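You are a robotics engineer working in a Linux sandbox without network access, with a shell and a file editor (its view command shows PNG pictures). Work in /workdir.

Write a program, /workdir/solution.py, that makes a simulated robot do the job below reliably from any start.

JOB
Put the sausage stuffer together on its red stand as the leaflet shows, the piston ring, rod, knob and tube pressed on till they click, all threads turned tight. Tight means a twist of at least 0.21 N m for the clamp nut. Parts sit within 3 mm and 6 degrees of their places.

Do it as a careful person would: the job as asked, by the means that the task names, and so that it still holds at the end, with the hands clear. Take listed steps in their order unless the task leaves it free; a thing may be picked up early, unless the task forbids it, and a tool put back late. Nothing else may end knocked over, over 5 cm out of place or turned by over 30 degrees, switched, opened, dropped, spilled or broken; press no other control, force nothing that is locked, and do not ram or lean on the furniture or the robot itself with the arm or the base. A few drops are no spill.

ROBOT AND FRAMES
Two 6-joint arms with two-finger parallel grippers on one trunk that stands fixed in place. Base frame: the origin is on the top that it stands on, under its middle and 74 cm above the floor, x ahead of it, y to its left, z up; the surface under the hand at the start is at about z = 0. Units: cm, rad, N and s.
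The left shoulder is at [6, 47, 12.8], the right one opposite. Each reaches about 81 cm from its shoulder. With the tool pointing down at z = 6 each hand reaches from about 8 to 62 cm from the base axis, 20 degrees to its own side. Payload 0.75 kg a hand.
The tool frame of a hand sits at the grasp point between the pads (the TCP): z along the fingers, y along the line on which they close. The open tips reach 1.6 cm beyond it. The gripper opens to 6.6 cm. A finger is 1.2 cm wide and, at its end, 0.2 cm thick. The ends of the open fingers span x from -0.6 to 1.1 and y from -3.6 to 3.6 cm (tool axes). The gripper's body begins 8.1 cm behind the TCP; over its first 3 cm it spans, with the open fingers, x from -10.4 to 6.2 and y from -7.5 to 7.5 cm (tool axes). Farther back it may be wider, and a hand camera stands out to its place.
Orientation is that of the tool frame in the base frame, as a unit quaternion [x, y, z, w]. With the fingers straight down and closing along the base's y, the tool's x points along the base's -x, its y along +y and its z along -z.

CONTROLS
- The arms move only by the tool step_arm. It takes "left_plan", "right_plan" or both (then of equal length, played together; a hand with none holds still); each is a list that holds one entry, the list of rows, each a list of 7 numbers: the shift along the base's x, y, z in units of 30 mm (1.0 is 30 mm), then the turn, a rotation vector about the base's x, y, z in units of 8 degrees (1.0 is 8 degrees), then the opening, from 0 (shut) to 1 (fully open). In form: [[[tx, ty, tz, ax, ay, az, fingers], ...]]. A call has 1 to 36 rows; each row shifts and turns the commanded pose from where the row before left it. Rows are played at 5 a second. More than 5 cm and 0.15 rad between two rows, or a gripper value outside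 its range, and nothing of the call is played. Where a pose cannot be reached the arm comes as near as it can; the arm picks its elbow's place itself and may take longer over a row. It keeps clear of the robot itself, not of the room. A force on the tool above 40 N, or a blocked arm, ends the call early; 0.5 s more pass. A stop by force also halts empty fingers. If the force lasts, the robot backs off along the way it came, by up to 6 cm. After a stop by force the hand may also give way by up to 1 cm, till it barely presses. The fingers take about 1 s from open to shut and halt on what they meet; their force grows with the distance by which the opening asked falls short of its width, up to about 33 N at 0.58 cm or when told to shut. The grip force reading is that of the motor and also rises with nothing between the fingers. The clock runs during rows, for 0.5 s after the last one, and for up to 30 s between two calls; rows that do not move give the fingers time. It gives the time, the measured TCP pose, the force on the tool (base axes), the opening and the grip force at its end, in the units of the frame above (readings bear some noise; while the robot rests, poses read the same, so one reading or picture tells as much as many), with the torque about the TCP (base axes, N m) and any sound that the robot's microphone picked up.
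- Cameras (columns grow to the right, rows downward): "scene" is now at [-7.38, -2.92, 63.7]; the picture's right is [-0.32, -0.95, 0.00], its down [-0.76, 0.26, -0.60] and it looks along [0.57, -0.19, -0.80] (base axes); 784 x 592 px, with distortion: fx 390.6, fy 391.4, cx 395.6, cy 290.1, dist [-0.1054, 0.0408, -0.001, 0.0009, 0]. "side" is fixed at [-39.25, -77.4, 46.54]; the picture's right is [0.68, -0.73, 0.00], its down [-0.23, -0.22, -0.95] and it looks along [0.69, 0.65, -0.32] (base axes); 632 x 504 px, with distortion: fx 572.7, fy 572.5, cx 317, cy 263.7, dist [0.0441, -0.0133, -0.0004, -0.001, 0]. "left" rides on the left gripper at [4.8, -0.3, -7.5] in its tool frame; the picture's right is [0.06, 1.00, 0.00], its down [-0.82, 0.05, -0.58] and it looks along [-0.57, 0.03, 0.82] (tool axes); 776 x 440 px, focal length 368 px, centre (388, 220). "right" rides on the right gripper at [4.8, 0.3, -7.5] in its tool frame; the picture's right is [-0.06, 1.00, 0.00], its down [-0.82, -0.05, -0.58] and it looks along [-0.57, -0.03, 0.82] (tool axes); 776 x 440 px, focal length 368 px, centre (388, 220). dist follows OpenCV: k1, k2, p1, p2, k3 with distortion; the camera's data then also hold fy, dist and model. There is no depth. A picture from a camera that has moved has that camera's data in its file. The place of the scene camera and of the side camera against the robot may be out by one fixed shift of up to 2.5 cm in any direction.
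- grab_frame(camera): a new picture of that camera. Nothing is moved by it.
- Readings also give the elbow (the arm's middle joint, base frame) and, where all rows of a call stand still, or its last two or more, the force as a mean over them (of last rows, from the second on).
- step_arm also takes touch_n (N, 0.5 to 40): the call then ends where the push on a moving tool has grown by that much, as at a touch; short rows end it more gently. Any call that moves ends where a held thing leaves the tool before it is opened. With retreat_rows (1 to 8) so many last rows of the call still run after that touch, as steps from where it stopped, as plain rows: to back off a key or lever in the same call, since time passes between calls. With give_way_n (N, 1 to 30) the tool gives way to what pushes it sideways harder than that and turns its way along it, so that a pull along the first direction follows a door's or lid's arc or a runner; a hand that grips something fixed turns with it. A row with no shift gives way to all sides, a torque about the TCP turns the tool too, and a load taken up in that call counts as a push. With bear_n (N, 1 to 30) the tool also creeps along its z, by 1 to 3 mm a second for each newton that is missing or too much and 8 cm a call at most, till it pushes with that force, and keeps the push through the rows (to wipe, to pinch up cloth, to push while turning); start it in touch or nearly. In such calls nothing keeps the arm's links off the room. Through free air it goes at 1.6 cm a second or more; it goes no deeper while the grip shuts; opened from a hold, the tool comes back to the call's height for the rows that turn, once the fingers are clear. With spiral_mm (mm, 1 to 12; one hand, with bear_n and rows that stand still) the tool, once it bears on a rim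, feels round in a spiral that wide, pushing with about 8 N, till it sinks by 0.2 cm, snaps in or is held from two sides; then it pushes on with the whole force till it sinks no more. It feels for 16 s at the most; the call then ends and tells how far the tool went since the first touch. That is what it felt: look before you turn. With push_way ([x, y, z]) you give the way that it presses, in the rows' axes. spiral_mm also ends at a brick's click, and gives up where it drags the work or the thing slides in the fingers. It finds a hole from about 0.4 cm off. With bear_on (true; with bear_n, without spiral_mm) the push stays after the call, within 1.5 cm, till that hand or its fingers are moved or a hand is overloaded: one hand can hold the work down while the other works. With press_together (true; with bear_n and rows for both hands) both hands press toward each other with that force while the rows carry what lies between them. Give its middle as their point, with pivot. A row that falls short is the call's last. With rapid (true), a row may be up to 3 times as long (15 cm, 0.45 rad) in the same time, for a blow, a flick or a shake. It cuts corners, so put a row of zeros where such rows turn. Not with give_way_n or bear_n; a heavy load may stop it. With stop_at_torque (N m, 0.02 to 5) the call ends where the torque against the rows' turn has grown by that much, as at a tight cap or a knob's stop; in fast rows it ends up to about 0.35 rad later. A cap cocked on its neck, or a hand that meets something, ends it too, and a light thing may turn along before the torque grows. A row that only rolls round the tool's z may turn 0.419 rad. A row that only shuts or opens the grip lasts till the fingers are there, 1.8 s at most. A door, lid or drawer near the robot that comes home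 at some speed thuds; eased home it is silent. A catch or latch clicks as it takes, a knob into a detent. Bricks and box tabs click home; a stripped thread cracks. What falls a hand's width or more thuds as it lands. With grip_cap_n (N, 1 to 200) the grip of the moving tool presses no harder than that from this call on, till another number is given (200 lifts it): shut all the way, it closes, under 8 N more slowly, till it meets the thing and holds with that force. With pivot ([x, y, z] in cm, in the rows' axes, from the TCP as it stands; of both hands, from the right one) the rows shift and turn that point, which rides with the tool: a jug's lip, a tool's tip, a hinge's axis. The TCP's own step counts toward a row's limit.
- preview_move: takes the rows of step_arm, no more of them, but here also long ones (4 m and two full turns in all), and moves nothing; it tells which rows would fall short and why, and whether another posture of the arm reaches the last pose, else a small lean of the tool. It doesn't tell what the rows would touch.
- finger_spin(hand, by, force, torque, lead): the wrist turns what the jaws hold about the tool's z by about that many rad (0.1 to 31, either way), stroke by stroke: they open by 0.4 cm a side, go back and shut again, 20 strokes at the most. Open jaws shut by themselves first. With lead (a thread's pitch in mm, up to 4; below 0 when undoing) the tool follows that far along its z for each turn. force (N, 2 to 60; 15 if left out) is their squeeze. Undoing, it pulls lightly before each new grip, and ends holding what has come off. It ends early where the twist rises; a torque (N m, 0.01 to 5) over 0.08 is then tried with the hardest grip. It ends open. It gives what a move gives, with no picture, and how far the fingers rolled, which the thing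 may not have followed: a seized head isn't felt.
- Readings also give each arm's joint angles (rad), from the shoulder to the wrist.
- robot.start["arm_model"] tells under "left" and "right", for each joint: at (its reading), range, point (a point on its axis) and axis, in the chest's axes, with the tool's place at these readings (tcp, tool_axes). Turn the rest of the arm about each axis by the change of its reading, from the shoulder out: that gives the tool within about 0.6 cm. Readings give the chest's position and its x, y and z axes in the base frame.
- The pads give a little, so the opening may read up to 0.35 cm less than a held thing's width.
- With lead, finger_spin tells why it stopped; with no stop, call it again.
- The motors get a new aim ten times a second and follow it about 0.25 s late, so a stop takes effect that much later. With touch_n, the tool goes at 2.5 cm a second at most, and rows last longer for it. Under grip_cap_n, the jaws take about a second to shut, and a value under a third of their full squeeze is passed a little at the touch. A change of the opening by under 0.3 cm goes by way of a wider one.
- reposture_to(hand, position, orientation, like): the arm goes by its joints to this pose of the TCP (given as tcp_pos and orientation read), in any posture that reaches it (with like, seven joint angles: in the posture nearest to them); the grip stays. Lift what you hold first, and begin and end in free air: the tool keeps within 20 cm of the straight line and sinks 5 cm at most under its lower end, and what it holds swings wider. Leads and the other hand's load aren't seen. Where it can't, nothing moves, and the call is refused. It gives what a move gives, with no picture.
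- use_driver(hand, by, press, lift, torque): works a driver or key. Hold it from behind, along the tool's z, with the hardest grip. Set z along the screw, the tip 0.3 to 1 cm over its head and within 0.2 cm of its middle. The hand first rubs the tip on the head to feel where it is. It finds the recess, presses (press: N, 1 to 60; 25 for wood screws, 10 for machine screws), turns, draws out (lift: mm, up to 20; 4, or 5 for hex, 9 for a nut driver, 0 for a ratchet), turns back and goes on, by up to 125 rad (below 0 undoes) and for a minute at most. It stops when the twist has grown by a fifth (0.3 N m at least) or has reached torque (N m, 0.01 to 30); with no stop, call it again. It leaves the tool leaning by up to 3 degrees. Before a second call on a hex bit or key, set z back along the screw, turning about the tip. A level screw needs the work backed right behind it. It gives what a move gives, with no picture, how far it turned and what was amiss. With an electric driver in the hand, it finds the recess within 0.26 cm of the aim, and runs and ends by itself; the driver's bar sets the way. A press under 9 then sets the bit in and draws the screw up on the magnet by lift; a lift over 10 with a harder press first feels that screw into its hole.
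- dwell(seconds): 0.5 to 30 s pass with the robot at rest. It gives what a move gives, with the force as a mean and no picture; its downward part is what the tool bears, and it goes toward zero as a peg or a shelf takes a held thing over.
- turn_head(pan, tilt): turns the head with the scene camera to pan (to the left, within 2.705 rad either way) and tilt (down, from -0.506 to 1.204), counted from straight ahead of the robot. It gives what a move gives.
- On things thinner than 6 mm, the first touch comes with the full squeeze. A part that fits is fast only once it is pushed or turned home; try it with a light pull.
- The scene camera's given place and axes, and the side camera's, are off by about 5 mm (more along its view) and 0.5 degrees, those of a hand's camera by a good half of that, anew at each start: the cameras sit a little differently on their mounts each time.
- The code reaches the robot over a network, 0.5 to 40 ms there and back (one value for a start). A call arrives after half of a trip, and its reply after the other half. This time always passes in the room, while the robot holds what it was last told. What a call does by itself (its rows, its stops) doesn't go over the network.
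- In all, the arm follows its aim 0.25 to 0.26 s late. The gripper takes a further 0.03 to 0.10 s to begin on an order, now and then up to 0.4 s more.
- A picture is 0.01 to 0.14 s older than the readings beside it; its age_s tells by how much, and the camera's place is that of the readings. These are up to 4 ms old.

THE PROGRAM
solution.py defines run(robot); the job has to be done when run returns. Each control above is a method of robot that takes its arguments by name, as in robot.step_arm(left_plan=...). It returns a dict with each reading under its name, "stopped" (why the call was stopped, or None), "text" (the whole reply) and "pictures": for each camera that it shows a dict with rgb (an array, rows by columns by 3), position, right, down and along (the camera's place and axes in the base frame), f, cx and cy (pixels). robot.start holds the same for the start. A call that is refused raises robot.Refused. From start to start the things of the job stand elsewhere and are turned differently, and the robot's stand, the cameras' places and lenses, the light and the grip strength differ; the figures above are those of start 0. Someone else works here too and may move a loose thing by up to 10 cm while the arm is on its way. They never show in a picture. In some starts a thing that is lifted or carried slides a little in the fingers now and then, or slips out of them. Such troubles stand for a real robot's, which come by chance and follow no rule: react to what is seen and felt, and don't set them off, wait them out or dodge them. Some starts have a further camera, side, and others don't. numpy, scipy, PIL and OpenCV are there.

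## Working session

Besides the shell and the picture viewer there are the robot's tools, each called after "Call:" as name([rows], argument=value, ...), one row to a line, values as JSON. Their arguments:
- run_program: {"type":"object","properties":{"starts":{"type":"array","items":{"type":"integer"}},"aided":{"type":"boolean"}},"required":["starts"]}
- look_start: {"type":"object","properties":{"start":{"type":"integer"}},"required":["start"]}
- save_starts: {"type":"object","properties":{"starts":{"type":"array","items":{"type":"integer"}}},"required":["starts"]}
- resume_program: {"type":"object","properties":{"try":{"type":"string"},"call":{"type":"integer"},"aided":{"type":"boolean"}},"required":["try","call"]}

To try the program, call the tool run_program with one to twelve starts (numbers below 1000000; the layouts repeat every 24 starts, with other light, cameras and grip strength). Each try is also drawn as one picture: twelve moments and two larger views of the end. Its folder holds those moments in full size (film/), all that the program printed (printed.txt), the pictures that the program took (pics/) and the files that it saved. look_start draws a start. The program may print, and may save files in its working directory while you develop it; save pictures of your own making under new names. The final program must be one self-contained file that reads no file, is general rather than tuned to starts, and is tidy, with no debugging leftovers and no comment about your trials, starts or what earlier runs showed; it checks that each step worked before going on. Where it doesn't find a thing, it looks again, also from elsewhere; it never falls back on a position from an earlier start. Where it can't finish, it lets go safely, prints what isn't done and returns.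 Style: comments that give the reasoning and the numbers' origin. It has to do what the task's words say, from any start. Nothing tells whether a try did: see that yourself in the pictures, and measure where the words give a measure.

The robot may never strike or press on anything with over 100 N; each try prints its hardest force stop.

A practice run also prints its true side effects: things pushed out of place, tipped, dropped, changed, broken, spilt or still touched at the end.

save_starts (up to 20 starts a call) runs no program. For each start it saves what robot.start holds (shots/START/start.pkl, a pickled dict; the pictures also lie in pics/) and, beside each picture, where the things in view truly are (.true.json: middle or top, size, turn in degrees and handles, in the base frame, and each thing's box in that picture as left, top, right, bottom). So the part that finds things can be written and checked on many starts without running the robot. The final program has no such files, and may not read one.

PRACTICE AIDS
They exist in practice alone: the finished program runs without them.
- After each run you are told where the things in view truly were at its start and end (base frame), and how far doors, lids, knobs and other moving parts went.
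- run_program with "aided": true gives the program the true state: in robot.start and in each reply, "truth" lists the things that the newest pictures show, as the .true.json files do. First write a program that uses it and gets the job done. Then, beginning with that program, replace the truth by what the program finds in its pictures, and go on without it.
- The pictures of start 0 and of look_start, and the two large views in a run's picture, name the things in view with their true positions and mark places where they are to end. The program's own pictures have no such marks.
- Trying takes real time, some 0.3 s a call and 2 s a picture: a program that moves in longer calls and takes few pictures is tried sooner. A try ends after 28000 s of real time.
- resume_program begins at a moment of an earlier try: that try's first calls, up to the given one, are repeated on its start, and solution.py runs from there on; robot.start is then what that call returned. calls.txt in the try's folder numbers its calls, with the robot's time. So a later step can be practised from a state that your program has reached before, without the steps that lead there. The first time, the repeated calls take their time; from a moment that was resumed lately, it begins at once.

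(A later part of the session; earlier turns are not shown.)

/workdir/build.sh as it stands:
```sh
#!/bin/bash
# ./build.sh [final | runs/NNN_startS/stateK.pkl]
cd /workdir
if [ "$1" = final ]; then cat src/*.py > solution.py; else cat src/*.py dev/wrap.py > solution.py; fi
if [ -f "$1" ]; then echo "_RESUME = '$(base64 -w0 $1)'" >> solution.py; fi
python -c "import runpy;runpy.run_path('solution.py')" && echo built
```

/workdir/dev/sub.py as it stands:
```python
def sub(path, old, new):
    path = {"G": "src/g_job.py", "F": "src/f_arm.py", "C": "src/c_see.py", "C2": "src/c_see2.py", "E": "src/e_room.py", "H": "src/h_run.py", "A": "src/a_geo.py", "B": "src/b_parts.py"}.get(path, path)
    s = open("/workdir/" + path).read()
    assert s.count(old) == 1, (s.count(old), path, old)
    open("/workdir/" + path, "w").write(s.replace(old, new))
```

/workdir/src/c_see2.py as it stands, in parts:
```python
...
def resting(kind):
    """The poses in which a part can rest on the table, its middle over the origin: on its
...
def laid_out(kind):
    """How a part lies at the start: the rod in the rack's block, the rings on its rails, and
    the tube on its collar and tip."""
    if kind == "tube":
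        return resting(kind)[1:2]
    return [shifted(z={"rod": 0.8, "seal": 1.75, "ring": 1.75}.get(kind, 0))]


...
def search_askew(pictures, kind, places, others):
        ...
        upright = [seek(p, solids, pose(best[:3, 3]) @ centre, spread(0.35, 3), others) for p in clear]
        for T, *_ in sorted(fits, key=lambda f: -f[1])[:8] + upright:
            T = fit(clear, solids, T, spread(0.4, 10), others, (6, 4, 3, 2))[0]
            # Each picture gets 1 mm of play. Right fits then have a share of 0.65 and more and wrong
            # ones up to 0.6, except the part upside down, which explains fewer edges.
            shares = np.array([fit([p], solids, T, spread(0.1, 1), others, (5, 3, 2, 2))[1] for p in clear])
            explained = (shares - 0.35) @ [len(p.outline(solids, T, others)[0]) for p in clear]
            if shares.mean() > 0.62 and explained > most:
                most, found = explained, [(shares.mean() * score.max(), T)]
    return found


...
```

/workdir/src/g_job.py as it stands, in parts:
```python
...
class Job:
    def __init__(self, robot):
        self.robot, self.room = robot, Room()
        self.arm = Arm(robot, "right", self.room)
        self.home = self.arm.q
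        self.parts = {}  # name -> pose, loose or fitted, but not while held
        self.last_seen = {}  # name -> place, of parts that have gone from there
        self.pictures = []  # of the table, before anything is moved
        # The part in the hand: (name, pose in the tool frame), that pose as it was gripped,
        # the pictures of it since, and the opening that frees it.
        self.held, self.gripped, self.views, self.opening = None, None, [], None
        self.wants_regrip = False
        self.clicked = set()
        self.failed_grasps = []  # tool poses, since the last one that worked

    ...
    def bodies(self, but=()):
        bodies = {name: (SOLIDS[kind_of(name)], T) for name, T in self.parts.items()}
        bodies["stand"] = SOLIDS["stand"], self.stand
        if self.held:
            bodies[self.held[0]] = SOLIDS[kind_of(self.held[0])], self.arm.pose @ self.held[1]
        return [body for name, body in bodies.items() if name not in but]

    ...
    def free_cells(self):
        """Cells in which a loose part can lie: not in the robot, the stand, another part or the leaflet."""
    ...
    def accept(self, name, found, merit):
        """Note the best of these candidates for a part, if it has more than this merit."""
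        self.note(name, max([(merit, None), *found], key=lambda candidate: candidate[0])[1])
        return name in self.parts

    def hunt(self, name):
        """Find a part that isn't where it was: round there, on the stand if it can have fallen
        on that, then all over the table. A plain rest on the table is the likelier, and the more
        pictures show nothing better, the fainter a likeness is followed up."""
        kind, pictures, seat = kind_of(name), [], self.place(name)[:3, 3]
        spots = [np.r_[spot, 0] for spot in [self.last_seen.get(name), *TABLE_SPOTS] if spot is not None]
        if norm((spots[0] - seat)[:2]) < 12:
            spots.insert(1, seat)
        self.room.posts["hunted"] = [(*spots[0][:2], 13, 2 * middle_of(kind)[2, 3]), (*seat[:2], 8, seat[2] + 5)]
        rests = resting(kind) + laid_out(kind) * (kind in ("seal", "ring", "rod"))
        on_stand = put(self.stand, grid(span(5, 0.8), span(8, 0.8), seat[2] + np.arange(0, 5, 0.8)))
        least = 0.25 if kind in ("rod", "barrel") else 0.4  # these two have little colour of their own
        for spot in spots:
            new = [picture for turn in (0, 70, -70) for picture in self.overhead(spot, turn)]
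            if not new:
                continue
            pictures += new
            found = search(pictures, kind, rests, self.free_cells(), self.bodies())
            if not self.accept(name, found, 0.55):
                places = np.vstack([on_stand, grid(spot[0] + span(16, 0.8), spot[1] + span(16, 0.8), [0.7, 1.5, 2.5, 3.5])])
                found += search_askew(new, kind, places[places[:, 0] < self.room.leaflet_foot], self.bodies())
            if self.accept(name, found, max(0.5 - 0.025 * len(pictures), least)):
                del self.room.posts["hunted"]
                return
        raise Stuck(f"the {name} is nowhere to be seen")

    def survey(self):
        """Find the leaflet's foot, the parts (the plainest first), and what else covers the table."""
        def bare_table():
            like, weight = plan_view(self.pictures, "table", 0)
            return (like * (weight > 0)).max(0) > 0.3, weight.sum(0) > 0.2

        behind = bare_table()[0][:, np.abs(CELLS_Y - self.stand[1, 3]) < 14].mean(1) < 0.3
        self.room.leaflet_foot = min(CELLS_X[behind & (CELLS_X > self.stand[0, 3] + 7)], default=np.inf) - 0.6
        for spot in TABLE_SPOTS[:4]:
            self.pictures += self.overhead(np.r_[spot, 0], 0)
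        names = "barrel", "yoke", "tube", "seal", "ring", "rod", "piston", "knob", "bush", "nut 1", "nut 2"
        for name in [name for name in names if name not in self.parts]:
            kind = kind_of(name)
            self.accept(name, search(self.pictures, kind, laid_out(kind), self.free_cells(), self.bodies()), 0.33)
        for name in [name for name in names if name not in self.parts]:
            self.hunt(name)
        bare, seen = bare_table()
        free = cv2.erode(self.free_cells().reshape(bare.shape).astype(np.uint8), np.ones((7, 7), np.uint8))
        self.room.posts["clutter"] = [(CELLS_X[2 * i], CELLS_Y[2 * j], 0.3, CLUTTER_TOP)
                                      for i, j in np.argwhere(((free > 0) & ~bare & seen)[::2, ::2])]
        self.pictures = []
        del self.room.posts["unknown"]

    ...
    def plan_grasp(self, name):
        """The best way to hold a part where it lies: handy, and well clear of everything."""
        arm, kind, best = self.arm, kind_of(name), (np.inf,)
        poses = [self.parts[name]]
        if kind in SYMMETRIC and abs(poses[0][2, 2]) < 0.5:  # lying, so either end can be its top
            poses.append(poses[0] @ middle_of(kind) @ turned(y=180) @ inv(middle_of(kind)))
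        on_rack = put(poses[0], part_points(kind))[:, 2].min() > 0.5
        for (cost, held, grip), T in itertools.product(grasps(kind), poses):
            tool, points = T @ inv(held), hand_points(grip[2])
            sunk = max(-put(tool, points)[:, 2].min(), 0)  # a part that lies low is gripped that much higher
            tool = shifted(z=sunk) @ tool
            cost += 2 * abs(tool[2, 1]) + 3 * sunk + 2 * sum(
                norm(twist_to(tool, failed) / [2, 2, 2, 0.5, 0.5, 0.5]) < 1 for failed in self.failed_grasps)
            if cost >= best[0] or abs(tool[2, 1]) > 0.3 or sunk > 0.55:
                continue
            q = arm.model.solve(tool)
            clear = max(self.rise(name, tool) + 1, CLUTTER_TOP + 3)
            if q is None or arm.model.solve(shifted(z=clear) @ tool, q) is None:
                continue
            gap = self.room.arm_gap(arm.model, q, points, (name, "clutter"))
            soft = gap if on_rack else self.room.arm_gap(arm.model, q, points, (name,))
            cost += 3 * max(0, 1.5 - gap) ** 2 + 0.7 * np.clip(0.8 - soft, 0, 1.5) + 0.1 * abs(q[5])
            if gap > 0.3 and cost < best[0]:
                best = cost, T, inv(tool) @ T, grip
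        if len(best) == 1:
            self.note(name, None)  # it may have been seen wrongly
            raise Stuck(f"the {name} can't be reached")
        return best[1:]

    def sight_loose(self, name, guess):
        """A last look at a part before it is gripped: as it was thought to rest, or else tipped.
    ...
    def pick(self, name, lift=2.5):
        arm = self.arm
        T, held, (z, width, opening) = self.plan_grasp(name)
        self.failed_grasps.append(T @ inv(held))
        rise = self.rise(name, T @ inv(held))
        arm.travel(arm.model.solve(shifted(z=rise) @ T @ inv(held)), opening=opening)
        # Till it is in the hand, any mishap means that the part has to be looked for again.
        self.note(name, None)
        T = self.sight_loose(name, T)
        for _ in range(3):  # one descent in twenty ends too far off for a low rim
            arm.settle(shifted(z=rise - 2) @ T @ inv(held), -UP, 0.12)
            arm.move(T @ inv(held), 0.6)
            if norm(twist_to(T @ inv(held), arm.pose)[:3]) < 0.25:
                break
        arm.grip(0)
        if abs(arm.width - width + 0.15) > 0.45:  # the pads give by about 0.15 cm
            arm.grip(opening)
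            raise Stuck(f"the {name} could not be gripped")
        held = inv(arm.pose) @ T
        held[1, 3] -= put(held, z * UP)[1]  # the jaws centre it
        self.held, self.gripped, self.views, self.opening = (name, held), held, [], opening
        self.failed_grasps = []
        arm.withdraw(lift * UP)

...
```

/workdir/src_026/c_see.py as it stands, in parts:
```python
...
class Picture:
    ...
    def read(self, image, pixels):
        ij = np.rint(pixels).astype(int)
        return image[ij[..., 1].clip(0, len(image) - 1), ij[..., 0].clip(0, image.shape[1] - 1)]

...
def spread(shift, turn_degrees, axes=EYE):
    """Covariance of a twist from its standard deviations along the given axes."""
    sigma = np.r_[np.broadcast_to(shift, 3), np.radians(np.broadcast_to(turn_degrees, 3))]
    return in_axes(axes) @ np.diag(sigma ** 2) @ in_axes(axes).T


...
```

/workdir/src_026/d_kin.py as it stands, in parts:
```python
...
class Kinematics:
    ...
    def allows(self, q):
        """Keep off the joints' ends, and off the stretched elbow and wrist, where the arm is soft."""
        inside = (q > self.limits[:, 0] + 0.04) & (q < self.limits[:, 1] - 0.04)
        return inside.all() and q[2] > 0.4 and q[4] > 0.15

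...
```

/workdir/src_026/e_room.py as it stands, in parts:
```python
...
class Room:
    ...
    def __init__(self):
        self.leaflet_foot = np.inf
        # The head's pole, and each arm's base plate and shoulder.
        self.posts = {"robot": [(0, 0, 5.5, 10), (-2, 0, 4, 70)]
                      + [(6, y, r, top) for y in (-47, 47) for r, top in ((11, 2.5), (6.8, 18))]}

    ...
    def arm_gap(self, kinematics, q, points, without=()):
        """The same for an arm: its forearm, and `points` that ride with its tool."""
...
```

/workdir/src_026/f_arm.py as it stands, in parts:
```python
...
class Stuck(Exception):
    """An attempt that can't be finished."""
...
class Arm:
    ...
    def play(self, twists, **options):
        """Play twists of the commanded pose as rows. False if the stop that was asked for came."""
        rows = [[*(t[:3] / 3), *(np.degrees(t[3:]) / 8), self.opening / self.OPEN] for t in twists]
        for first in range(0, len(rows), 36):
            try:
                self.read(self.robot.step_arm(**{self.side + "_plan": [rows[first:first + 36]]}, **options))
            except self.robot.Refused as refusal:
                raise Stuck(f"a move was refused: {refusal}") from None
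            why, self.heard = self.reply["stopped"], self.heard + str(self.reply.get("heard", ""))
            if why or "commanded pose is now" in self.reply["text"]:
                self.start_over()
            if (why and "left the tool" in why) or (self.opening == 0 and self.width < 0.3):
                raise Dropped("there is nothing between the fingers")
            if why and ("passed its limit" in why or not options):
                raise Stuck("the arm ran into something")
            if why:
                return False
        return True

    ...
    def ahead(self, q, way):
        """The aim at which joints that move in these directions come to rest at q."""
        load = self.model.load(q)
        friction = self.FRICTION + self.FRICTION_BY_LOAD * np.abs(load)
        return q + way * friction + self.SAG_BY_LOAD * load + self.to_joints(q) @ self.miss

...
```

```bash
cd /workdir && rm -rf src_028 && cp -r src src_028 && cat > /tmp/e1.py <<'E'
exec(open('/workdir/dev/sub.py').read())
sub("C2","[(shares.mean() * score.max(), T)]","[(shares.mean() ** 2 * np.sqrt(score.max()), T)]")
sub("E","((11, 2.5), (6.8, 18))","((11, 2.5), (10.5, 9), (6.8, 18))")
sub("E","# The head's pole, and each arm's base plate and shoulder.","# The head's pole, and each arm's base plate, the zone that the robot keeps out of, and its shoulder.")
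sub("F","""            if (why and "left the tool" in why) or""","""            if "out of reach" in self.reply["text"]:  # the rest of the rows weren't played
                self.way, self.miss_doubt = np.zeros(6), spread(0.2, 0.4)
                self.aim = self.ahead(self.q, self.way)
                raise Stuck("the arm fell short of a pose")
            if (why and "left the tool" in why) or""")
sub("G","""        self.clicked = set()
""","""        self.clicked, self.disturbed = set(), set()  # names; a disturbed part can lie in any way
""")
sub("G",'''        """Note the best of these candidates for a part, if it has more than this merit."""
''','''        """Note the best of these candidates for a part, if it has more than this merit. Right ones
        have 0.43 and more and wrong ones up to 0.33; steel and clear plastic get 0.6 of that."""
        merit *= 0.6 if name in ("rod", "barrel") else 1
''')
sub("G",'''        rests = resting(kind) + laid_out(kind) * (kind in ("seal", "ring", "rod"))
''','''        anyhow = name in self.disturbed
        self.disturbed.add(name)
        rests = resting(kind) + laid_out(kind) * (kind in ("seal", "ring", "rod")) if anyhow else laid_out(kind)
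''')
sub("G",'''        least = 0.25 if kind in ("rod", "barrel") else 0.4  # these two have little colour of their own
''','')
sub("G","if not self.accept(name, found, 0.55):","if anyhow and not self.accept(name, found, 0.55):")
sub("G","max(0.5 - 0.025 * len(pictures), least)):\n                del self.room.posts[\"hunted\"]\n","max(0.5 - 0.025 * len(pictures), 0.38)):\n                del self.room.posts[\"hunted\"]\n")
sub("G","self.free_cells(), self.bodies()), 0.33)","self.free_cells(), self.bodies()), 0.38)")
sub("G","""        T = self.sight_loose(name, T)
""","""        T = self.sight_loose(name, T)
        self.disturbed.add(name)
""")
sub("G","""            if gap > 0.3 and cost < best[0]:
""","""            # The fingertips may have to be close, as when a ring lies loose on the piston.
            if cost < best[0] and self.room.arm_gap(arm.model, q, points[points[:, 2] < 1], (name, "clutter")) > 0.3:
""")
E
python /tmp/e1.py; sed -i 's/self.limits\[:, 0\] + 0.04) & (q < self.limits\[:, 1\] - 0.04/self.limits[:, 0] + 0.06) \& (q < self.limits[:, 1] - 0.06/' src/d_kin.py; grep -n "0.06" src/d_kin.py; sed -n '/    def hunt/,/    def survey/p' src/g_job.py
```

```text
49:        inside = (q > self.limits[:, 0] + 0.06) & (q < self.limits[:, 1] - 0.06)
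    def hunt(self, name):
        """Find a part that isn't where it was: round there, on the stand if it can have fallen
        on that, then all over the table. A plain rest on the table is the likelier, and the more
        pictures show nothing better, the fainter a likeness is followed up."""
        kind, pictures, seat = kind_of(name), [], self.place(name)[:3, 3]
        spots = [np.r_[spot, 0] for spot in [self.last_seen.get(name), *TABLE_SPOTS] if spot is not None]
        if norm((spots[0] - seat)[:2]) < 12:
            spots.insert(1, seat)
        self.room.posts["hunted"] = [(*spots[0][:2], 13, 2 * middle_of(kind)[2, 3]), (*seat[:2], 8, seat[2] + 5)]
        anyhow = name in self.disturbed
        self.disturbed.add(name)
        rests = resting(kind) + laid_out(kind) * (kind in ("seal", "ring", "rod")) if anyhow else laid_out(kind)
        on_stand = put(self.stand, grid(span(5, 0.8), span(8, 0.8), seat[2] + np.arange(0, 5, 0.8)))
        for spot in spots:
            new = [picture for turn in (0, 70, -70) for picture in self.overhead(spot, turn)]
            if not new:
                continue
            pictures += new
            found = search(pictures, kind, rests, self.free_cells(), self.bodies())
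            if anyhow and not self.accept(name, found, 0.55):
                places = np.vstack([on_stand, grid(spot[0] + span(16, 0.8), spot[1] + span(16, 0.8), [0.7, 1.5, 2.5, 3.5])])
                found += search_askew(new, kind, places[places[:, 0] < self.room.leaflet_foot], self.bodies())
            if self.accept(name, found, max(0.5 - 0.025 * len(pictures), 0.38)):
                del self.room.posts["hunted"]
                return
        raise Stuck(f"the {name} is nowhere to be seen")

    def survey(self):
```

```bash
cd /workdir && ./build.sh
```

```text
built
```

Call:
run_program(starts=[144,145,146,147,148,149,150,151,152,153,154,155], aided=true)

```text
start 144: the program ran to its end; ended at 652 s after 449 calls; force stops 0; side effects: none; picture: runs/029_start144/film.png
truly, at the start (base frame, cm): base seal middle [31.4, -47.0, 2.0], turned 89.0 degrees; stuffer barrel middle [42.1, -4.0, 6.3], turned -154.0 degrees; piston middle [14.8, -3.5, 1.7], turned 92.0 degrees; yoke bar middle [20.2, -33.0, 0.6], turned -20.0 degrees; guide bush middle [20.3, -24.4, 1.0], turned 6.0 degrees; piston ring middle [40.7, -47.3, 2.1], turned 89.0 degrees; push rod middle [48.2, -47.5, 8.3], turned 89.0 degrees; clamp nut middle [30.0, -8.6, 0.8], turned -50.0 degrees; clamp nut middle [36.0, 5.9, 0.8], turned 88.0 degrees; palm knob middle [26.8, -16.4, 1.7], turned 33.0 degrees; stuffing tube middle [43.2, -35.6, 1.2], turned -60.0 degrees; walnut base middle [32.4, 41.7, 5.7], turned -90.0 degrees; candle middle [29.9, 67.0, 4.4], turned 90.0 degrees; candle middle [36.9, 67.0, 4.4], turned 90.0 degrees; parts rest middle [39.2, -47.2, 1.9], turned -1.0 degrees; candle cup middle [45.4, 34.2, 1.6], turned 90.0 degrees
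truly, at the end (base frame, cm): base seal middle [36.0, -20.7, 4.9], turned 146.0 degrees; stuffer barrel middle [35.9, -20.8, 11.3], turned -132.0 degrees; piston middle [35.9, -20.7, 6.8], turned 75.0 degrees; yoke bar middle [36.0, -20.7, 18.2], turned 90.0 degrees; guide bush middle [35.9, -20.7, 18.7], turned -11.0 degrees; piston ring middle [35.9, -20.7, 6.4], turned -173.0 degrees; push rod middle [35.9, -20.7, 14.4], turned 143.0 degrees; clamp nut middle [35.9, -15.4, 19.6], turned -173.0 degrees; clamp nut middle [35.9, -26.2, 19.6], turned 80.0 degrees; palm knob middle [35.9, -20.7, 22.4], turned -75.0 degrees; stuffing tube middle [25.6, -20.8, 3.0], turned -90.0 degrees; walnut base middle [32.4, 41.7, 5.7], turned -90.0 degrees; candle middle [29.9, 67.0, 4.4], turned 90.0 degrees; candle middle [36.9, 67.0, 4.4], turned 90.0 degrees; parts rest middle [39.1, -47.2, 1.9], turned -2.0 degrees; candle cup middle [45.4, 34.2, 1.6], turned 90.0 degrees
The stuffer is together.

start 145: the program ran to its end; ended at 896 s after 602 calls; force stops 0; side effects: none; picture: runs/029_start145/film.png
truly, at the start (base frame, cm): base seal middle [25.3, -38.9, 2.0], turned 80.0 degrees; stuffer barrel middle [26.0, 7.0, 6.3], turned 93.0 degrees; piston middle [37.9, -1.6, 1.7], turned 129.0 degrees; yoke bar middle [16.8, -29.6, 0.6], turned -175.0 degrees; guide bush middle [21.3, -3.0, 1.0], turned 137.0 degrees; piston ring middle [34.4, -40.5, 2.1], turned 80.0 degrees; push rod middle [41.8, -41.7, 8.3], turned 80.0 degrees; clamp nut middle [42.5, -13.4, 0.8], turned -70.0 degrees; clamp nut middle [19.1, -21.3, 0.8], turned 147.0 degrees; palm knob middle [9.1, -10.3, 1.7], turned 99.0 degrees; stuffing tube middle [40.4,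 -28.2, 1.2], turned -58.0 degrees; leaflet middle [57.3, 46.7, 13.3], turned -90.0 degrees; candle cup middle [40.4, 39.2, 1.6], turned 90.0 degrees; parts rest middle [33.0, -40.2, 1.9], turned -10.0 degrees; walnut base middle [27.4, 46.7, 5.7], turned -90.0 degrees; candle middle [38.9, 72.0, 4.4], turned 90.0 degrees
truly, at the end (base frame, cm): base seal middle [31.0, -15.8, 4.9], turned 105.0 degrees; stuffer barrel middle [30.9, -15.8, 11.3], turned 81.0 degrees; piston middle [30.8, -15.8, 6.8], turned 134.0 degrees; yoke bar middle [31.0, -15.8, 18.2], turned -90.0 degrees; guide bush middle [30.9, -15.8, 18.7], turned 124.0 degrees; piston ring middle [30.8, -15.8, 6.4], turned -4.0 degrees; push rod middle [30.8, -15.8, 14.4], turned 126.0 degrees; clamp nut middle [30.9, -10.4, 19.6], turned -134.0 degrees; clamp nut middle [30.9, -21.2, 19.6], turned 173.0 degrees; palm knob middle [30.8, -15.8, 22.4], turned 61.0 degrees; stuffing tube middle [20.6, -15.8, 3.0], turned -90.0 degrees; leaflet middle [57.3, 46.7, 13.3], turned -90.0 degrees; candle cup middle [40.4, 39.2, 1.6], turned 90.0 degrees; parts rest middle [32.9, -40.2, 1.9], turned -10.0 degrees; walnut base middle [27.4, 46.7, 5.7], turned -90.0 degrees; candle middle [38.9, 72.0, 4.4], turned 90.0 degrees
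mount ring: the ring has shifted in the fingers
mount ring: the ring doesn't click
mount ring: there is nothing between the fingers
mount ring: the ring has shifted in the fingers
The stuffer is together.

start 146: the program ran to its end; ended at 880 s after 621 calls; force stops 0; side effects: none; picture: runs/029_start146/film.png
truly, at the start (base frame, cm): base seal middle [29.7, -47.0, 2.0], turned 101.0 degrees; stuffer barrel middle [33.5, -5.9, 6.3], turned -142.0 degrees; piston middle [14.6, -13.9, 1.7], turned -32.0 degrees; yoke bar middle [13.1, -31.0, 0.6], turned 174.0 degrees; guide bush middle [20.8, 6.0, 1.0], turned -68.0 degrees; piston ring middle [38.8, -45.3, 2.1], turned 101.0 degrees; push rod middle [46.2, -43.9, 8.3], turned 101.0 degrees; clamp nut middle [30.7, 5.8, 0.8], turned 114.0 degrees; clamp nut middle [45.5, -9.8, 0.8], turned 123.0 degrees; palm knob middle [46.8, -22.5, 1.7], turned 12.0 degrees; stuffing tube middle [44.7, -31.9, 1.2], turned -65.0 degrees; walnut base middle [32.4, 41.7, 5.7], turned -90.0 degrees; parts rest middle [37.4, -45.5, 1.9], turned 11.0 degrees; candle middle [29.9, 67.0, 4.4], turned 90.0 degrees; candle middle [36.9, 67.0, 4.4], turned 90.0 degrees; candle cup middle [45.4, 34.2, 1.6], turned 90.0 degrees
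truly, at the end (base frame, cm): base seal middle [35.9, -20.8, 4.9], turned 160.0 degrees; stuffer barrel middle [35.9, -20.7, 11.4], turned -149.0 degrees; piston middle [35.9, -20.7, 6.8], turned -51.0 degrees; yoke bar middle [35.8, -20.8, 18.2], turned -90.0 degrees; guide bush middle [35.9, -20.7, 18.7], turned -37.0 degrees; piston ring middle [35.9, -20.7, 6.4], turned -175.0 degrees; push rod middle [35.9, -20.7, 14.4], turned 137.0 degrees; clamp nut middle [35.9, -15.4, 19.6], turned 11.0 degrees; clamp nut middle [35.9, -26.2, 19.6], turned -180.0 degrees; palm knob middle [35.9, -20.7, 22.4], turned 28.0 degrees; stuffing tube middle [25.6, -20.8, 3.0], turned -90.0 degrees; walnut base middle [32.4, 41.7, 5.7], turned -90.0 degrees; parts rest middle [37.4, -45.5, 1.9], turned 11.0 degrees; candle middle [29.9, 67.0, 4.4], turned 90.0 degrees; candle middle [36.9, 67.0, 4.4], turned 90.0 degrees; candle cup middle [45.4, 34.2, 1.6], turned 90.0 degrees
mount bush: there is nothing between the fingers
The stuffer is together.

start 147: the program ran to its end; ended at 697 s after 481 calls; force stops 0; side effects: none; picture: runs/029_start147/film.png
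truly, at the start (base frame, cm): base seal middle [21.7, -44.4, 2.0], turned 69.0 degrees; stuffer barrel middle [16.4, -0.4, 6.3], turned 85.0 degrees; piston middle [25.4, 5.0, 1.7], turned 17.0 degrees; yoke bar middle [22.5, -13.0, 0.6], turned 24.0 degrees; guide bush middle [46.5, -21.5, 1.0], turned 8.0 degrees; piston ring middle [30.4, -47.7, 2.1], turned 69.0 degrees; push rod middle [37.4, -50.3, 8.3], turned 69.0 degrees; clamp nut middle [35.1, -5.3, 0.8], turned 51.0 degrees; clamp nut middle [37.8, 1.7, 0.8], turned 122.0 degrees; palm knob middle [19.5, -25.8, 1.7], turned 14.0 degrees; stuffing tube middle [39.7, -33.4, 1.2], turned -98.0 degrees; walnut base middle [32.4, 41.7, 5.7], turned -90.0 degrees; parts rest middle [29.0, -47.1, 1.9], turned -21.0 degrees; candle middle [29.9, 67.0, 4.4], turned 90.0 degrees; candle middle [36.9, 67.0, 4.4], turned 90.0 degrees; candle cup middle [45.4, 34.2, 1.6], turned 90.0 degrees
truly, at the end (base frame, cm): base seal middle [35.9, -20.7, 4.9], turned 104.0 degrees; stuffer barrel middle [35.8, -20.7, 11.4], turned 125.0 degrees; piston middle [35.8, -20.7, 6.8], turned -2.0 degrees; yoke bar middle [35.9, -20.7, 18.2], turned 90.0 degrees; guide bush middle [35.8, -20.7, 18.7], turned 20.0 degrees; piston ring middle [35.8, -20.7, 6.4], turned 1.0 degrees; push rod middle [35.8, -20.7, 14.4], turned 128.0 degrees; clamp nut middle [35.9, -26.2, 19.6], turned 30.0 degrees; clamp nut middle [35.9, -15.4, 19.6], turned 15.0 degrees; palm knob middle [35.8, -20.7, 22.4], turned -2.0 degrees; stuffing tube middle [25.6, -20.8, 3.0], turned -90.0 degrees; walnut base middle [32.4, 41.7, 5.7], turned -90.0 degrees; parts rest middle [29.0, -47.1, 1.9], turned -21.0 degrees; candle middle [29.9, 67.0,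 4.4], turned 90.0 degrees; candle middle [36.9, 67.0, 4.4], turned 90.0 degrees; candle cup middle [45.4, 34.2, 1.6], turned 90.0 degrees
mount tube: the tube needs another grip
The stuffer is together.

start 148: the program ran to its end; ended at 640 s after 441 calls; force stops 0; side effects: none; picture: runs/029_start148/film.png
truly, at the start (base frame, cm): base seal middle [25.7, -48.0, 2.0], turned 95.0 degrees; stuffer barrel middle [47.1, -3.8, 6.3], turned -58.0 degrees; piston middle [23.5, -15.3, 1.7], turned 135.0 degrees; yoke bar middle [34.2, -3.8, 0.6], turned -179.0 degrees; guide bush middle [31.0, 5.5, 1.0], turned 179.0 degrees; piston ring middle [34.9, -47.2, 2.1], turned 95.0 degrees; push rod middle [42.4, -46.6, 8.3], turned 95.0 degrees; clamp nut middle [22.1, -5.5, 0.8], turned -170.0 degrees; clamp nut middle [45.2, 5.3, 0.8], turned -2.0 degrees; palm knob middle [24.1, -29.2, 1.7], turned -109.0 degrees; stuffing tube middle [36.7, -36.4, 1.2], turned -84.0 degrees; walnut base middle [32.4, 41.7, 5.7], turned -90.0 degrees; parts rest middle [33.4, -47.3, 1.9], turned 5.0 degrees; candle middle [29.9, 67.0, 4.4], turned 90.0 degrees; candle middle [36.9, 67.0, 4.4], turned 90.0 degrees; candle cup middle [45.4, 34.2, 1.6], turned 90.0 degrees
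truly, at the end (base frame, cm): base seal middle [36.0, -20.8, 4.9], turned 152.0 degrees; stuffer barrel middle [35.9, -20.7, 11.3], turned -40.0 degrees; piston middle [35.9, -20.7, 6.8], turned 134.0 degrees; yoke bar middle [35.8, -20.8, 18.2], turned -90.0 degrees; guide bush middle [35.9, -20.7, 18.7], turned 161.0 degrees; piston ring middle [35.9, -20.7, 6.4], turned -176.0 degrees; push rod middle [35.9, -20.7, 14.4], turned 153.0 degrees; clamp nut middle [35.9, -26.2, 19.6], turned -174.0 degrees; clamp nut middle [35.9, -15.4, 19.6], turned -97.0 degrees; palm knob middle [35.9, -20.6, 22.4], turned -127.0 degrees; stuffing tube middle [25.6, -20.8, 3.0], turned -90.0 degrees; walnut base middle [32.4, 41.7, 5.7], turned -90.0 degrees; parts rest middle [33.4, -47.3, 1.9], turned 5.0 degrees; candle middle [29.9, 67.0, 4.4], turned 90.0 degrees; candle middle [36.9, 67.0, 4.4], turned 90.0 degrees; candle cup middle [45.4, 34.2, 1.6], turned 90.0 degrees
The stuffer is together.

start 149: the program ran to its end; ended at 807 s after 568 calls; force stops 0; side effects: none; picture: runs/029_start149/film.png
truly, at the start (base frame, cm): base seal middle [20.5, -39.8, 2.0], turned 73.0 degrees; stuffer barrel middle [38.4, 4.1, 6.3], turned 70.0 degrees; piston middle [15.3, -7.2, 1.7], turned -50.0 degrees; yoke bar middle [15.4, -18.9, 0.6], turned 176.0 degrees; guide bush middle [27.6, -4.8, 1.0], turned -76.0 degrees; piston ring middle [29.4, -42.5, 2.1], turned 73.0 degrees; push rod middle [36.6, -44.8, 8.3], turned 73.0 degrees; clamp nut middle [37.4, -5.8, 0.8], turned 47.0 degrees; clamp nut middle [16.5, 0.5, 0.8], turned -117.0 degrees; palm knob middle [20.9, -26.7, 1.7], turned 124.0 degrees; stuffing tube middle [31.6,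 -28.4, 1.2], turned -88.0 degrees; walnut base middle [27.4, 46.7, 5.7], turned -90.0 degrees; parts rest middle [28.0, -42.1, 1.9], turned -17.0 degrees; candle cup middle [40.4, 39.2, 1.6], turned 90.0 degrees; leaflet middle [57.3, 46.7, 13.3], turned -90.0 degrees; candle middle [31.9, 72.0, 4.4], turned 90.0 degrees
truly, at the end (base frame, cm): base seal middle [30.9, -15.8, 4.9], turned 110.0 degrees; stuffer barrel middle [30.9, -15.8, 11.3], turned 124.0 degrees; piston middle [30.9, -15.9, 6.8], turned -69.0 degrees; yoke bar middle [30.8, -15.8, 18.2], turned -90.0 degrees; guide bush middle [30.9, -15.8, 18.7], turned -96.0 degrees; piston ring middle [30.9, -15.9, 6.4], turned 111.0 degrees; push rod middle [30.9, -15.9, 14.4], turned 126.0 degrees; clamp nut middle [30.9, -10.4, 19.6], turned -60.0 degrees; clamp nut middle [30.9, -21.2, 19.6], turned -112.0 degrees; palm knob middle [30.9, -15.9, 22.4], turned -173.0 degrees; stuffing tube middle [20.6, -15.8, 3.0], turned -90.0 degrees; walnut base middle [27.4, 46.7, 5.7], turned -90.0 degrees; parts rest middle [27.9, -42.1, 1.9], turned -18.0 degrees; candle cup middle [40.4, 39.2, 1.6], turned 90.0 degrees; leaflet middle [57.3, 46.7, 13.3], turned -90.0 degrees; candle middle [31.9, 72.0, 4.4], turned 90.0 degrees
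The stuffer is together.

start 150: the program ran to its end; ended at 771 s after 520 calls; force stops 0; side effects: none; picture: runs/029_start150/film.png
truly, at the start (base frame, cm): base seal middle [19.2, -40.0, 2.0], turned 87.0 degrees; stuffer barrel middle [46.5, -17.0, 6.3], turned -166.0 degrees; piston middle [11.2, -14.8, 1.7], turned -149.0 degrees; yoke bar middle [26.3, -9.2, 0.6], turned -115.0 degrees; guide bush middle [46.5, 5.4, 1.0], turned 82.0 degrees; piston ring middle [28.4, -40.5, 2.1], turned 87.0 degrees; push rod middle [35.9, -41.0, 8.3], turned 87.0 degrees; clamp nut middle [30.6, -27.5, 0.8], turned -74.0 degrees; clamp nut middle [28.3, 1.8, 0.8], turned 52.0 degrees; palm knob middle [39.0, -3.0, 1.7], turned 8.0 degrees; stuffing tube middle [44.0, -25.9, 1.2], turned -74.0 degrees; walnut base middle [32.4, 46.7, 5.7], turned -90.0 degrees; parts rest middle [27.0, -40.5, 1.9], turned -3.0 degrees; candle cup middle [45.4, 39.2, 1.6], turned 90.0 degrees; candle middle [29.9, 72.0, 4.4], turned 90.0 degrees; candle middle [36.9, 72.0, 4.4], turned 90.0 degrees
truly, at the end (base frame, cm): base seal middle [36.0, -15.8, 4.9], turned 110.0 degrees; stuffer barrel middle [35.9, -15.8, 11.3], turned -82.0 degrees; piston middle [35.8, -15.8, 6.8], turned -168.0 degrees; yoke bar middle [35.9, -15.7, 18.2], turned -90.0 degrees; guide bush middle [35.9, -15.8, 18.7], turned -3.0 degrees; piston ring middle [35.8, -15.8, 6.4], turned 114.0 degrees; push rod middle [35.8, -15.8, 14.4], turned 127.0 degrees; clamp nut middle [35.9, -21.2, 19.6], turned 95.0 degrees; clamp nut middle [35.9, -10.4, 19.6], turned -28.0 degrees; palm knob middle [35.8, -15.8, 22.4], turned -52.0 degrees; stuffing tube middle [25.6, -15.8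, 3.0], turned -90.0 degrees; walnut base middle [32.4, 46.7, 5.7], turned -90.0 degrees; parts rest middle [26.8, -40.5, 1.9], turned -3.0 degrees; candle cup middle [45.4, 39.2, 1.6], turned 90.0 degrees; candle middle [29.9, 72.0, 4.4], turned 90.0 degrees; candle middle [36.9, 72.0, 4.4], turned 90.0 degrees
mount bush: the bush doesn't go home
The stuffer is together.

start 151: the program ran to its end; ended at 697 s after 471 calls; force stops 0; side effects: none; picture: runs/029_start151/film.png
truly, at the start (base frame, cm): base seal middle [23.6, -38.9, 2.0], turned 92.0 degrees; stuffer barrel middle [41.4, 6.4, 6.3], turned -36.0 degrees; piston middle [31.2, 4.5, 1.7], turned -89.0 degrees; yoke bar middle [9.7, -21.1, 0.6], turned -31.0 degrees; guide bush middle [39.5, -3.9, 1.0], turned -174.0 degrees; piston ring middle [32.8, -38.6, 2.1], turned 92.0 degrees; push rod middle [40.3, -38.4, 8.3], turned 92.0 degrees; clamp nut middle [26.8, -3.6, 0.8], turned 71.0 degrees; clamp nut middle [21.2, -23.9, 0.8], turned 142.0 degrees; palm knob middle [40.8, -18.5, 1.7], turned -135.0 degrees; stuffing tube middle [37.9, -27.9, 1.2], turned -63.0 degrees; walnut base middle [27.4, 46.7, 5.7], turned -90.0 degrees; parts rest middle [31.3, -38.6, 1.9], turned 2.0 degrees; candle cup middle [40.4, 39.2, 1.6], turned 90.0 degrees; leaflet middle [57.3, 46.7, 13.3], turned -90.0 degrees; candle middle [31.9, 72.0, 4.4], turned 90.0 degrees
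truly, at the end (base frame, cm): base seal middle [30.9, -15.8, 4.9], turned 115.0 degrees; stuffer barrel middle [30.9, -15.8, 11.4], turned -31.0 degrees; piston middle [30.9, -15.8, 6.8], turned 176.0 degrees; yoke bar middle [30.9, -15.7, 18.2], turned -90.0 degrees; guide bush middle [30.9, -15.8, 18.7], turned -179.0 degrees; piston ring middle [30.9, -15.8, 6.4], turned 103.0 degrees; push rod middle [30.9, -15.8, 14.4], turned 131.0 degrees; clamp nut middle [30.9, -21.2, 19.6], turned 105.0 degrees; clamp nut middle [30.9, -10.4, 19.6], turned 153.0 degrees; palm knob middle [30.9, -15.8, 22.4], turned -112.0 degrees; stuffing tube middle [20.6, -15.8, 3.0], turned -90.0 degrees; walnut base middle [27.4, 46.7, 5.7], turned -90.0 degrees; parts rest middle [31.3, -38.7, 1.9], turned 2.0 degrees; candle cup middle [40.4, 39.2, 1.6], turned 90.0 degrees; leaflet middle [57.3, 46.7, 13.3], turned -90.0 degrees; candle middle [31.9, 72.0, 4.4], turned 90.0 degrees
The stuffer is together.

start 152: the program ran to its end; ended at 677 s after 467 calls; force stops 0; side effects: none; picture: runs/029_start152/film.png
truly, at the start (base frame, cm): base seal middle [23.5, -39.6, 2.0], turned 82.0 degrees; stuffer barrel middle [37.7, 5.5, 6.3], turned 154.0 degrees; piston middle [21.0, -24.4, 1.7], turned -8.0 degrees; yoke bar middle [15.8, -7.2, 0.6], turned -138.0 degrees; guide bush middle [29.4, 8.2, 1.0], turned 178.0 degrees; piston ring middle [32.8, -40.8, 2.1], turned 82.0 degrees; push rod middle [40.2, -41.8, 8.3], turned 82.0 degrees; clamp nut middle [27.4, -1.8, 0.8], turned 51.0 degrees; clamp nut middle [23.6, 9.2, 0.8], turned 150.0 degrees; palm knob middle [40.7, -19.8, 1.7], turned 77.0 degrees; stuffing tube middle [33.4,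 -28.8, 1.2], turned -67.0 degrees; walnut base middle [27.4, 46.7, 5.7], turned -90.0 degrees; candle cup middle [40.4, 39.2, 1.6], turned 90.0 degrees; leaflet middle [57.3, 46.7, 13.3], turned -90.0 degrees; candle middle [31.9, 72.0, 4.4], turned 90.0 degrees; parts rest middle [31.3, -40.6, 1.9], turned -8.0 degrees
truly, at the end (base frame, cm): base seal middle [30.8, -15.8, 4.9], turned 108.0 degrees; stuffer barrel middle [30.9, -15.7, 11.3], turned 157.0 degrees; piston middle [31.0, -15.7, 6.8], turned -14.0 degrees; yoke bar middle [30.9, -15.8, 18.2], turned -90.0 degrees; guide bush middle [30.9, -15.7, 18.7], turned 163.0 degrees; piston ring middle [31.0, -15.7, 6.4], turned 104.0 degrees; push rod middle [31.0, -15.7, 14.4], turned 119.0 degrees; clamp nut middle [30.9, -21.2, 19.6], turned 57.0 degrees; clamp nut middle [30.9, -10.4, 19.6], turned 61.0 degrees; palm knob middle [31.0, -15.7, 22.4], turned 102.0 degrees; stuffing tube middle [20.6, -15.8, 3.0], turned -90.0 degrees; walnut base middle [27.4, 46.7, 5.7], turned -90.0 degrees; candle cup middle [40.4, 39.2, 1.6], turned 90.0 degrees; leaflet middle [57.3, 46.7, 13.3], turned -90.0 degrees; candle middle [31.9, 72.0, 4.4], turned 90.0 degrees; parts rest middle [31.2, -40.6, 1.9], turned -8.0 degrees
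The stuffer is together.

start 153: the program ran to its end; ended at 793 s after 553 calls; force stops 0; side effects: none; picture: runs/029_start153/film.png
truly, at the start (base frame, cm): base seal middle [10.2, -33.5, 2.0], turned 88.0 degrees; stuffer barrel middle [30.0, 2.9, 6.3], turned -96.0 degrees; piston middle [20.4, -1.5, 1.7], turned 177.0 degrees; yoke bar middle [12.5, -21.6, 0.6], turned 168.0 degrees; guide bush middle [39.1, -5.0, 1.0], turned 68.0 degrees; piston ring middle [19.5, -33.9, 2.1], turned 88.0 degrees; push rod middle [27.0, -34.2, 8.3], turned 88.0 degrees; clamp nut middle [12.4, -8.3, 0.8], turned 118.0 degrees; clamp nut middle [12.7, -14.2, 0.8], turned -51.0 degrees; palm knob middle [23.9, -11.4, 1.7], turned 71.0 degrees; stuffing tube middle [36.8, -27.6, 1.2], turned -53.0 degrees; walnut base middle [27.4, 46.7, 5.7], turned -90.0 degrees; candle cup middle [40.4, 39.2, 1.6], turned 90.0 degrees; leaflet middle [57.3, 46.7, 13.3], turned -90.0 degrees; parts rest middle [18.0, -33.8, 1.9], turned -2.0 degrees; candle middle [31.9, 72.0, 4.4], turned 90.0 degrees
truly, at the end (base frame, cm): base seal middle [30.9, -15.8, 4.9], turned 68.0 degrees; stuffer barrel middle [30.9, -15.8, 11.4], turned -95.0 degrees; piston middle [30.8, -15.8, 6.8], turned 171.0 degrees; yoke bar middle [30.8, -15.8, 18.2], turned -90.0 degrees; guide bush middle [30.8, -15.8, 18.7], turned 74.0 degrees; piston ring middle [30.8, -15.8, 6.4], turned 108.0 degrees; push rod middle [30.8, -15.8, 14.4], turned 110.0 degrees; clamp nut middle [30.9, -10.4, 19.6], turned -5.0 degrees; clamp nut middle [30.9, -21.2, 19.6], turned -33.0 degrees; palm knob middle [30.8, -15.8, 22.4], turned -69.0 degrees; stuffing tube middle [20.6, -15.8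, 3.0], turned -90.0 degrees; walnut base middle [27.4, 46.7, 5.7], turned -90.0 degrees; candle cup middle [40.4, 39.2, 1.6], turned 90.0 degrees; leaflet middle [57.3, 46.7, 13.3], turned -90.0 degrees; parts rest middle [18.1, -33.9, 1.9], turned -2.0 degrees; candle middle [31.9, 72.0, 4.4], turned 90.0 degrees
mount yoke: the yoke doesn't go home
The stuffer is together.

start 154: the program ran to its end; ended at 956 s after 638 calls; force stops 0; side effects: none; picture: runs/029_start154/film.png
truly, at the start (base frame, cm): base seal middle [30.9, -43.6, 2.0], turned 93.0 degrees; stuffer barrel middle [37.5, 4.6, 6.3], turned 179.0 degrees; piston middle [46.9, 4.6, 1.7], turned 31.0 degrees; yoke bar middle [27.0, -31.5, 0.6], turned -9.0 degrees; guide bush middle [20.3, -20.2, 1.0], turned 171.0 degrees; piston ring middle [40.2, -43.0, 2.1], turned 93.0 degrees; push rod middle [47.7, -42.6, 8.3], turned 93.0 degrees; clamp nut middle [18.6, -12.6, 0.8], turned 112.0 degrees; clamp nut middle [30.4, -6.1, 0.8], turned -166.0 degrees; palm knob middle [12.4, -0.2, 1.7], turned 1.0 degrees; stuffing tube middle [44.0, -23.0, 1.2], turned -58.0 degrees; walnut base middle [32.4, 46.7, 5.7], turned -90.0 degrees; candle cup middle [45.4, 39.2, 1.6], turned 90.0 degrees; leaflet middle [62.3, 46.7, 13.3], turned -90.0 degrees; parts rest middle [38.7, -43.1, 1.9], turned 3.0 degrees; candle middle [36.9, 72.0, 4.4], turned 90.0 degrees
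truly, at the end (base frame, cm): base seal middle [36.0, -15.7, 4.9], turned -150.0 degrees; stuffer barrel middle [35.9, -15.8, 11.4], turned -176.0 degrees; piston middle [35.9, -15.7, 6.8], turned 120.0 degrees; yoke bar middle [35.9, -15.7, 18.2], turned 90.0 degrees; guide bush middle [35.9, -15.8, 18.7], turned 156.0 degrees; piston ring middle [35.9, -15.7, 6.4], turned 105.0 degrees; push rod middle [35.9, -15.7, 14.4], turned 134.0 degrees; clamp nut middle [35.9, -10.4, 19.6], turned -2.0 degrees; clamp nut middle [35.9, -21.2, 19.6], turned -158.0 degrees; palm knob middle [35.9, -15.7, 22.4], turned 20.0 degrees; stuffing tube middle [25.6, -15.8, 3.0], turned -90.0 degrees; walnut base middle [32.4, 46.7, 5.7], turned -90.0 degrees; candle cup middle [45.4, 39.2, 1.6], turned 90.0 degrees; leaflet middle [62.3, 46.7, 13.3], turned -90.0 degrees; parts rest middle [38.8, -43.1, 1.9], turned 3.0 degrees; candle middle [36.9, 72.0, 4.4], turned 90.0 degrees
mount seal: there is nothing between the fingers
mount piston: the piston could not be gripped
The stuffer is together.

start 155: the program ran to its end; ended at 690 s after 455 calls; force stops 0; side effects: none; picture: runs/029_start155/film.png
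truly, at the start (base frame, cm): base seal middle [26.1, -42.1, 2.0], turned 99.0 degrees; stuffer barrel middle [24.8, -0.8, 6.3], turned -167.0 degrees; piston middle [35.1, 0.8, 1.7], turned -25.0 degrees; yoke bar middle [18.2, -30.6, 0.6], turned -4.0 degrees; guide bush middle [47.3, -1.5, 1.0], turned 161.0 degrees; piston ring middle [35.3, -40.7, 2.1], turned 99.0 degrees; push rod middle [42.7, -39.6, 8.3], turned 99.0 degrees; clamp nut middle [15.6, 10.0, 0.8], turned 125.0 degrees; clamp nut middle [25.3, -17.6, 0.8], turned 38.0 degrees; palm knob middle [46.3, 8.7, 1.7], turned -58.0 degrees; stuffing tube middle [42.8, -27.5, 1.2], turned -36.0 degrees; walnut base middle [32.4, 46.7, 5.7], turned -90.0 degrees; candle cup middle [45.4, 39.2, 1.6], turned 90.0 degrees; leaflet middle [62.3, 46.7, 13.3], turned -90.0 degrees; parts rest middle [33.8, -40.9, 1.9], turned 9.0 degrees; candle middle [36.9, 72.0, 4.4], turned 90.0 degrees
truly, at the end (base frame, cm): base seal middle [36.0, -15.7, 4.9], turned 133.0 degrees; stuffer barrel middle [35.9, -15.7, 11.3], turned -180.0 degrees; piston middle [35.8, -15.8, 6.8], turned -11.0 degrees; yoke bar middle [35.9, -15.7, 18.2], turned 90.0 degrees; guide bush middle [35.9, -15.8, 18.7], turned 102.0 degrees; piston ring middle [35.8, -15.8, 6.4], turned 113.0 degrees; push rod middle [35.8, -15.8, 14.4], turned 143.0 degrees; clamp nut middle [35.9, -21.2, 19.6], turned 126.0 degrees; clamp nut middle [35.9, -10.4, 19.6], turned -141.0 degrees; palm knob middle [35.8, -15.8, 22.4], turned -168.0 degrees; stuffing tube middle [25.6, -15.8, 3.0], turned -90.0 degrees; walnut base middle [32.4, 46.7, 5.7], turned -90.0 degrees; candle cup middle [45.4, 39.2, 1.6], turned 90.0 degrees; leaflet middle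 [62.3, 46.7, 13.3], turned -90.0 degrees; parts rest middle [33.8, -40.9, 1.9], turned 9.0 degrees; candle middle [36.9, 72.0, 4.4], turned 90.0 degrees
mount knob: the knob has shifted in the fingers
mount knob: the knob needs another grip
The stuffer is together.
```

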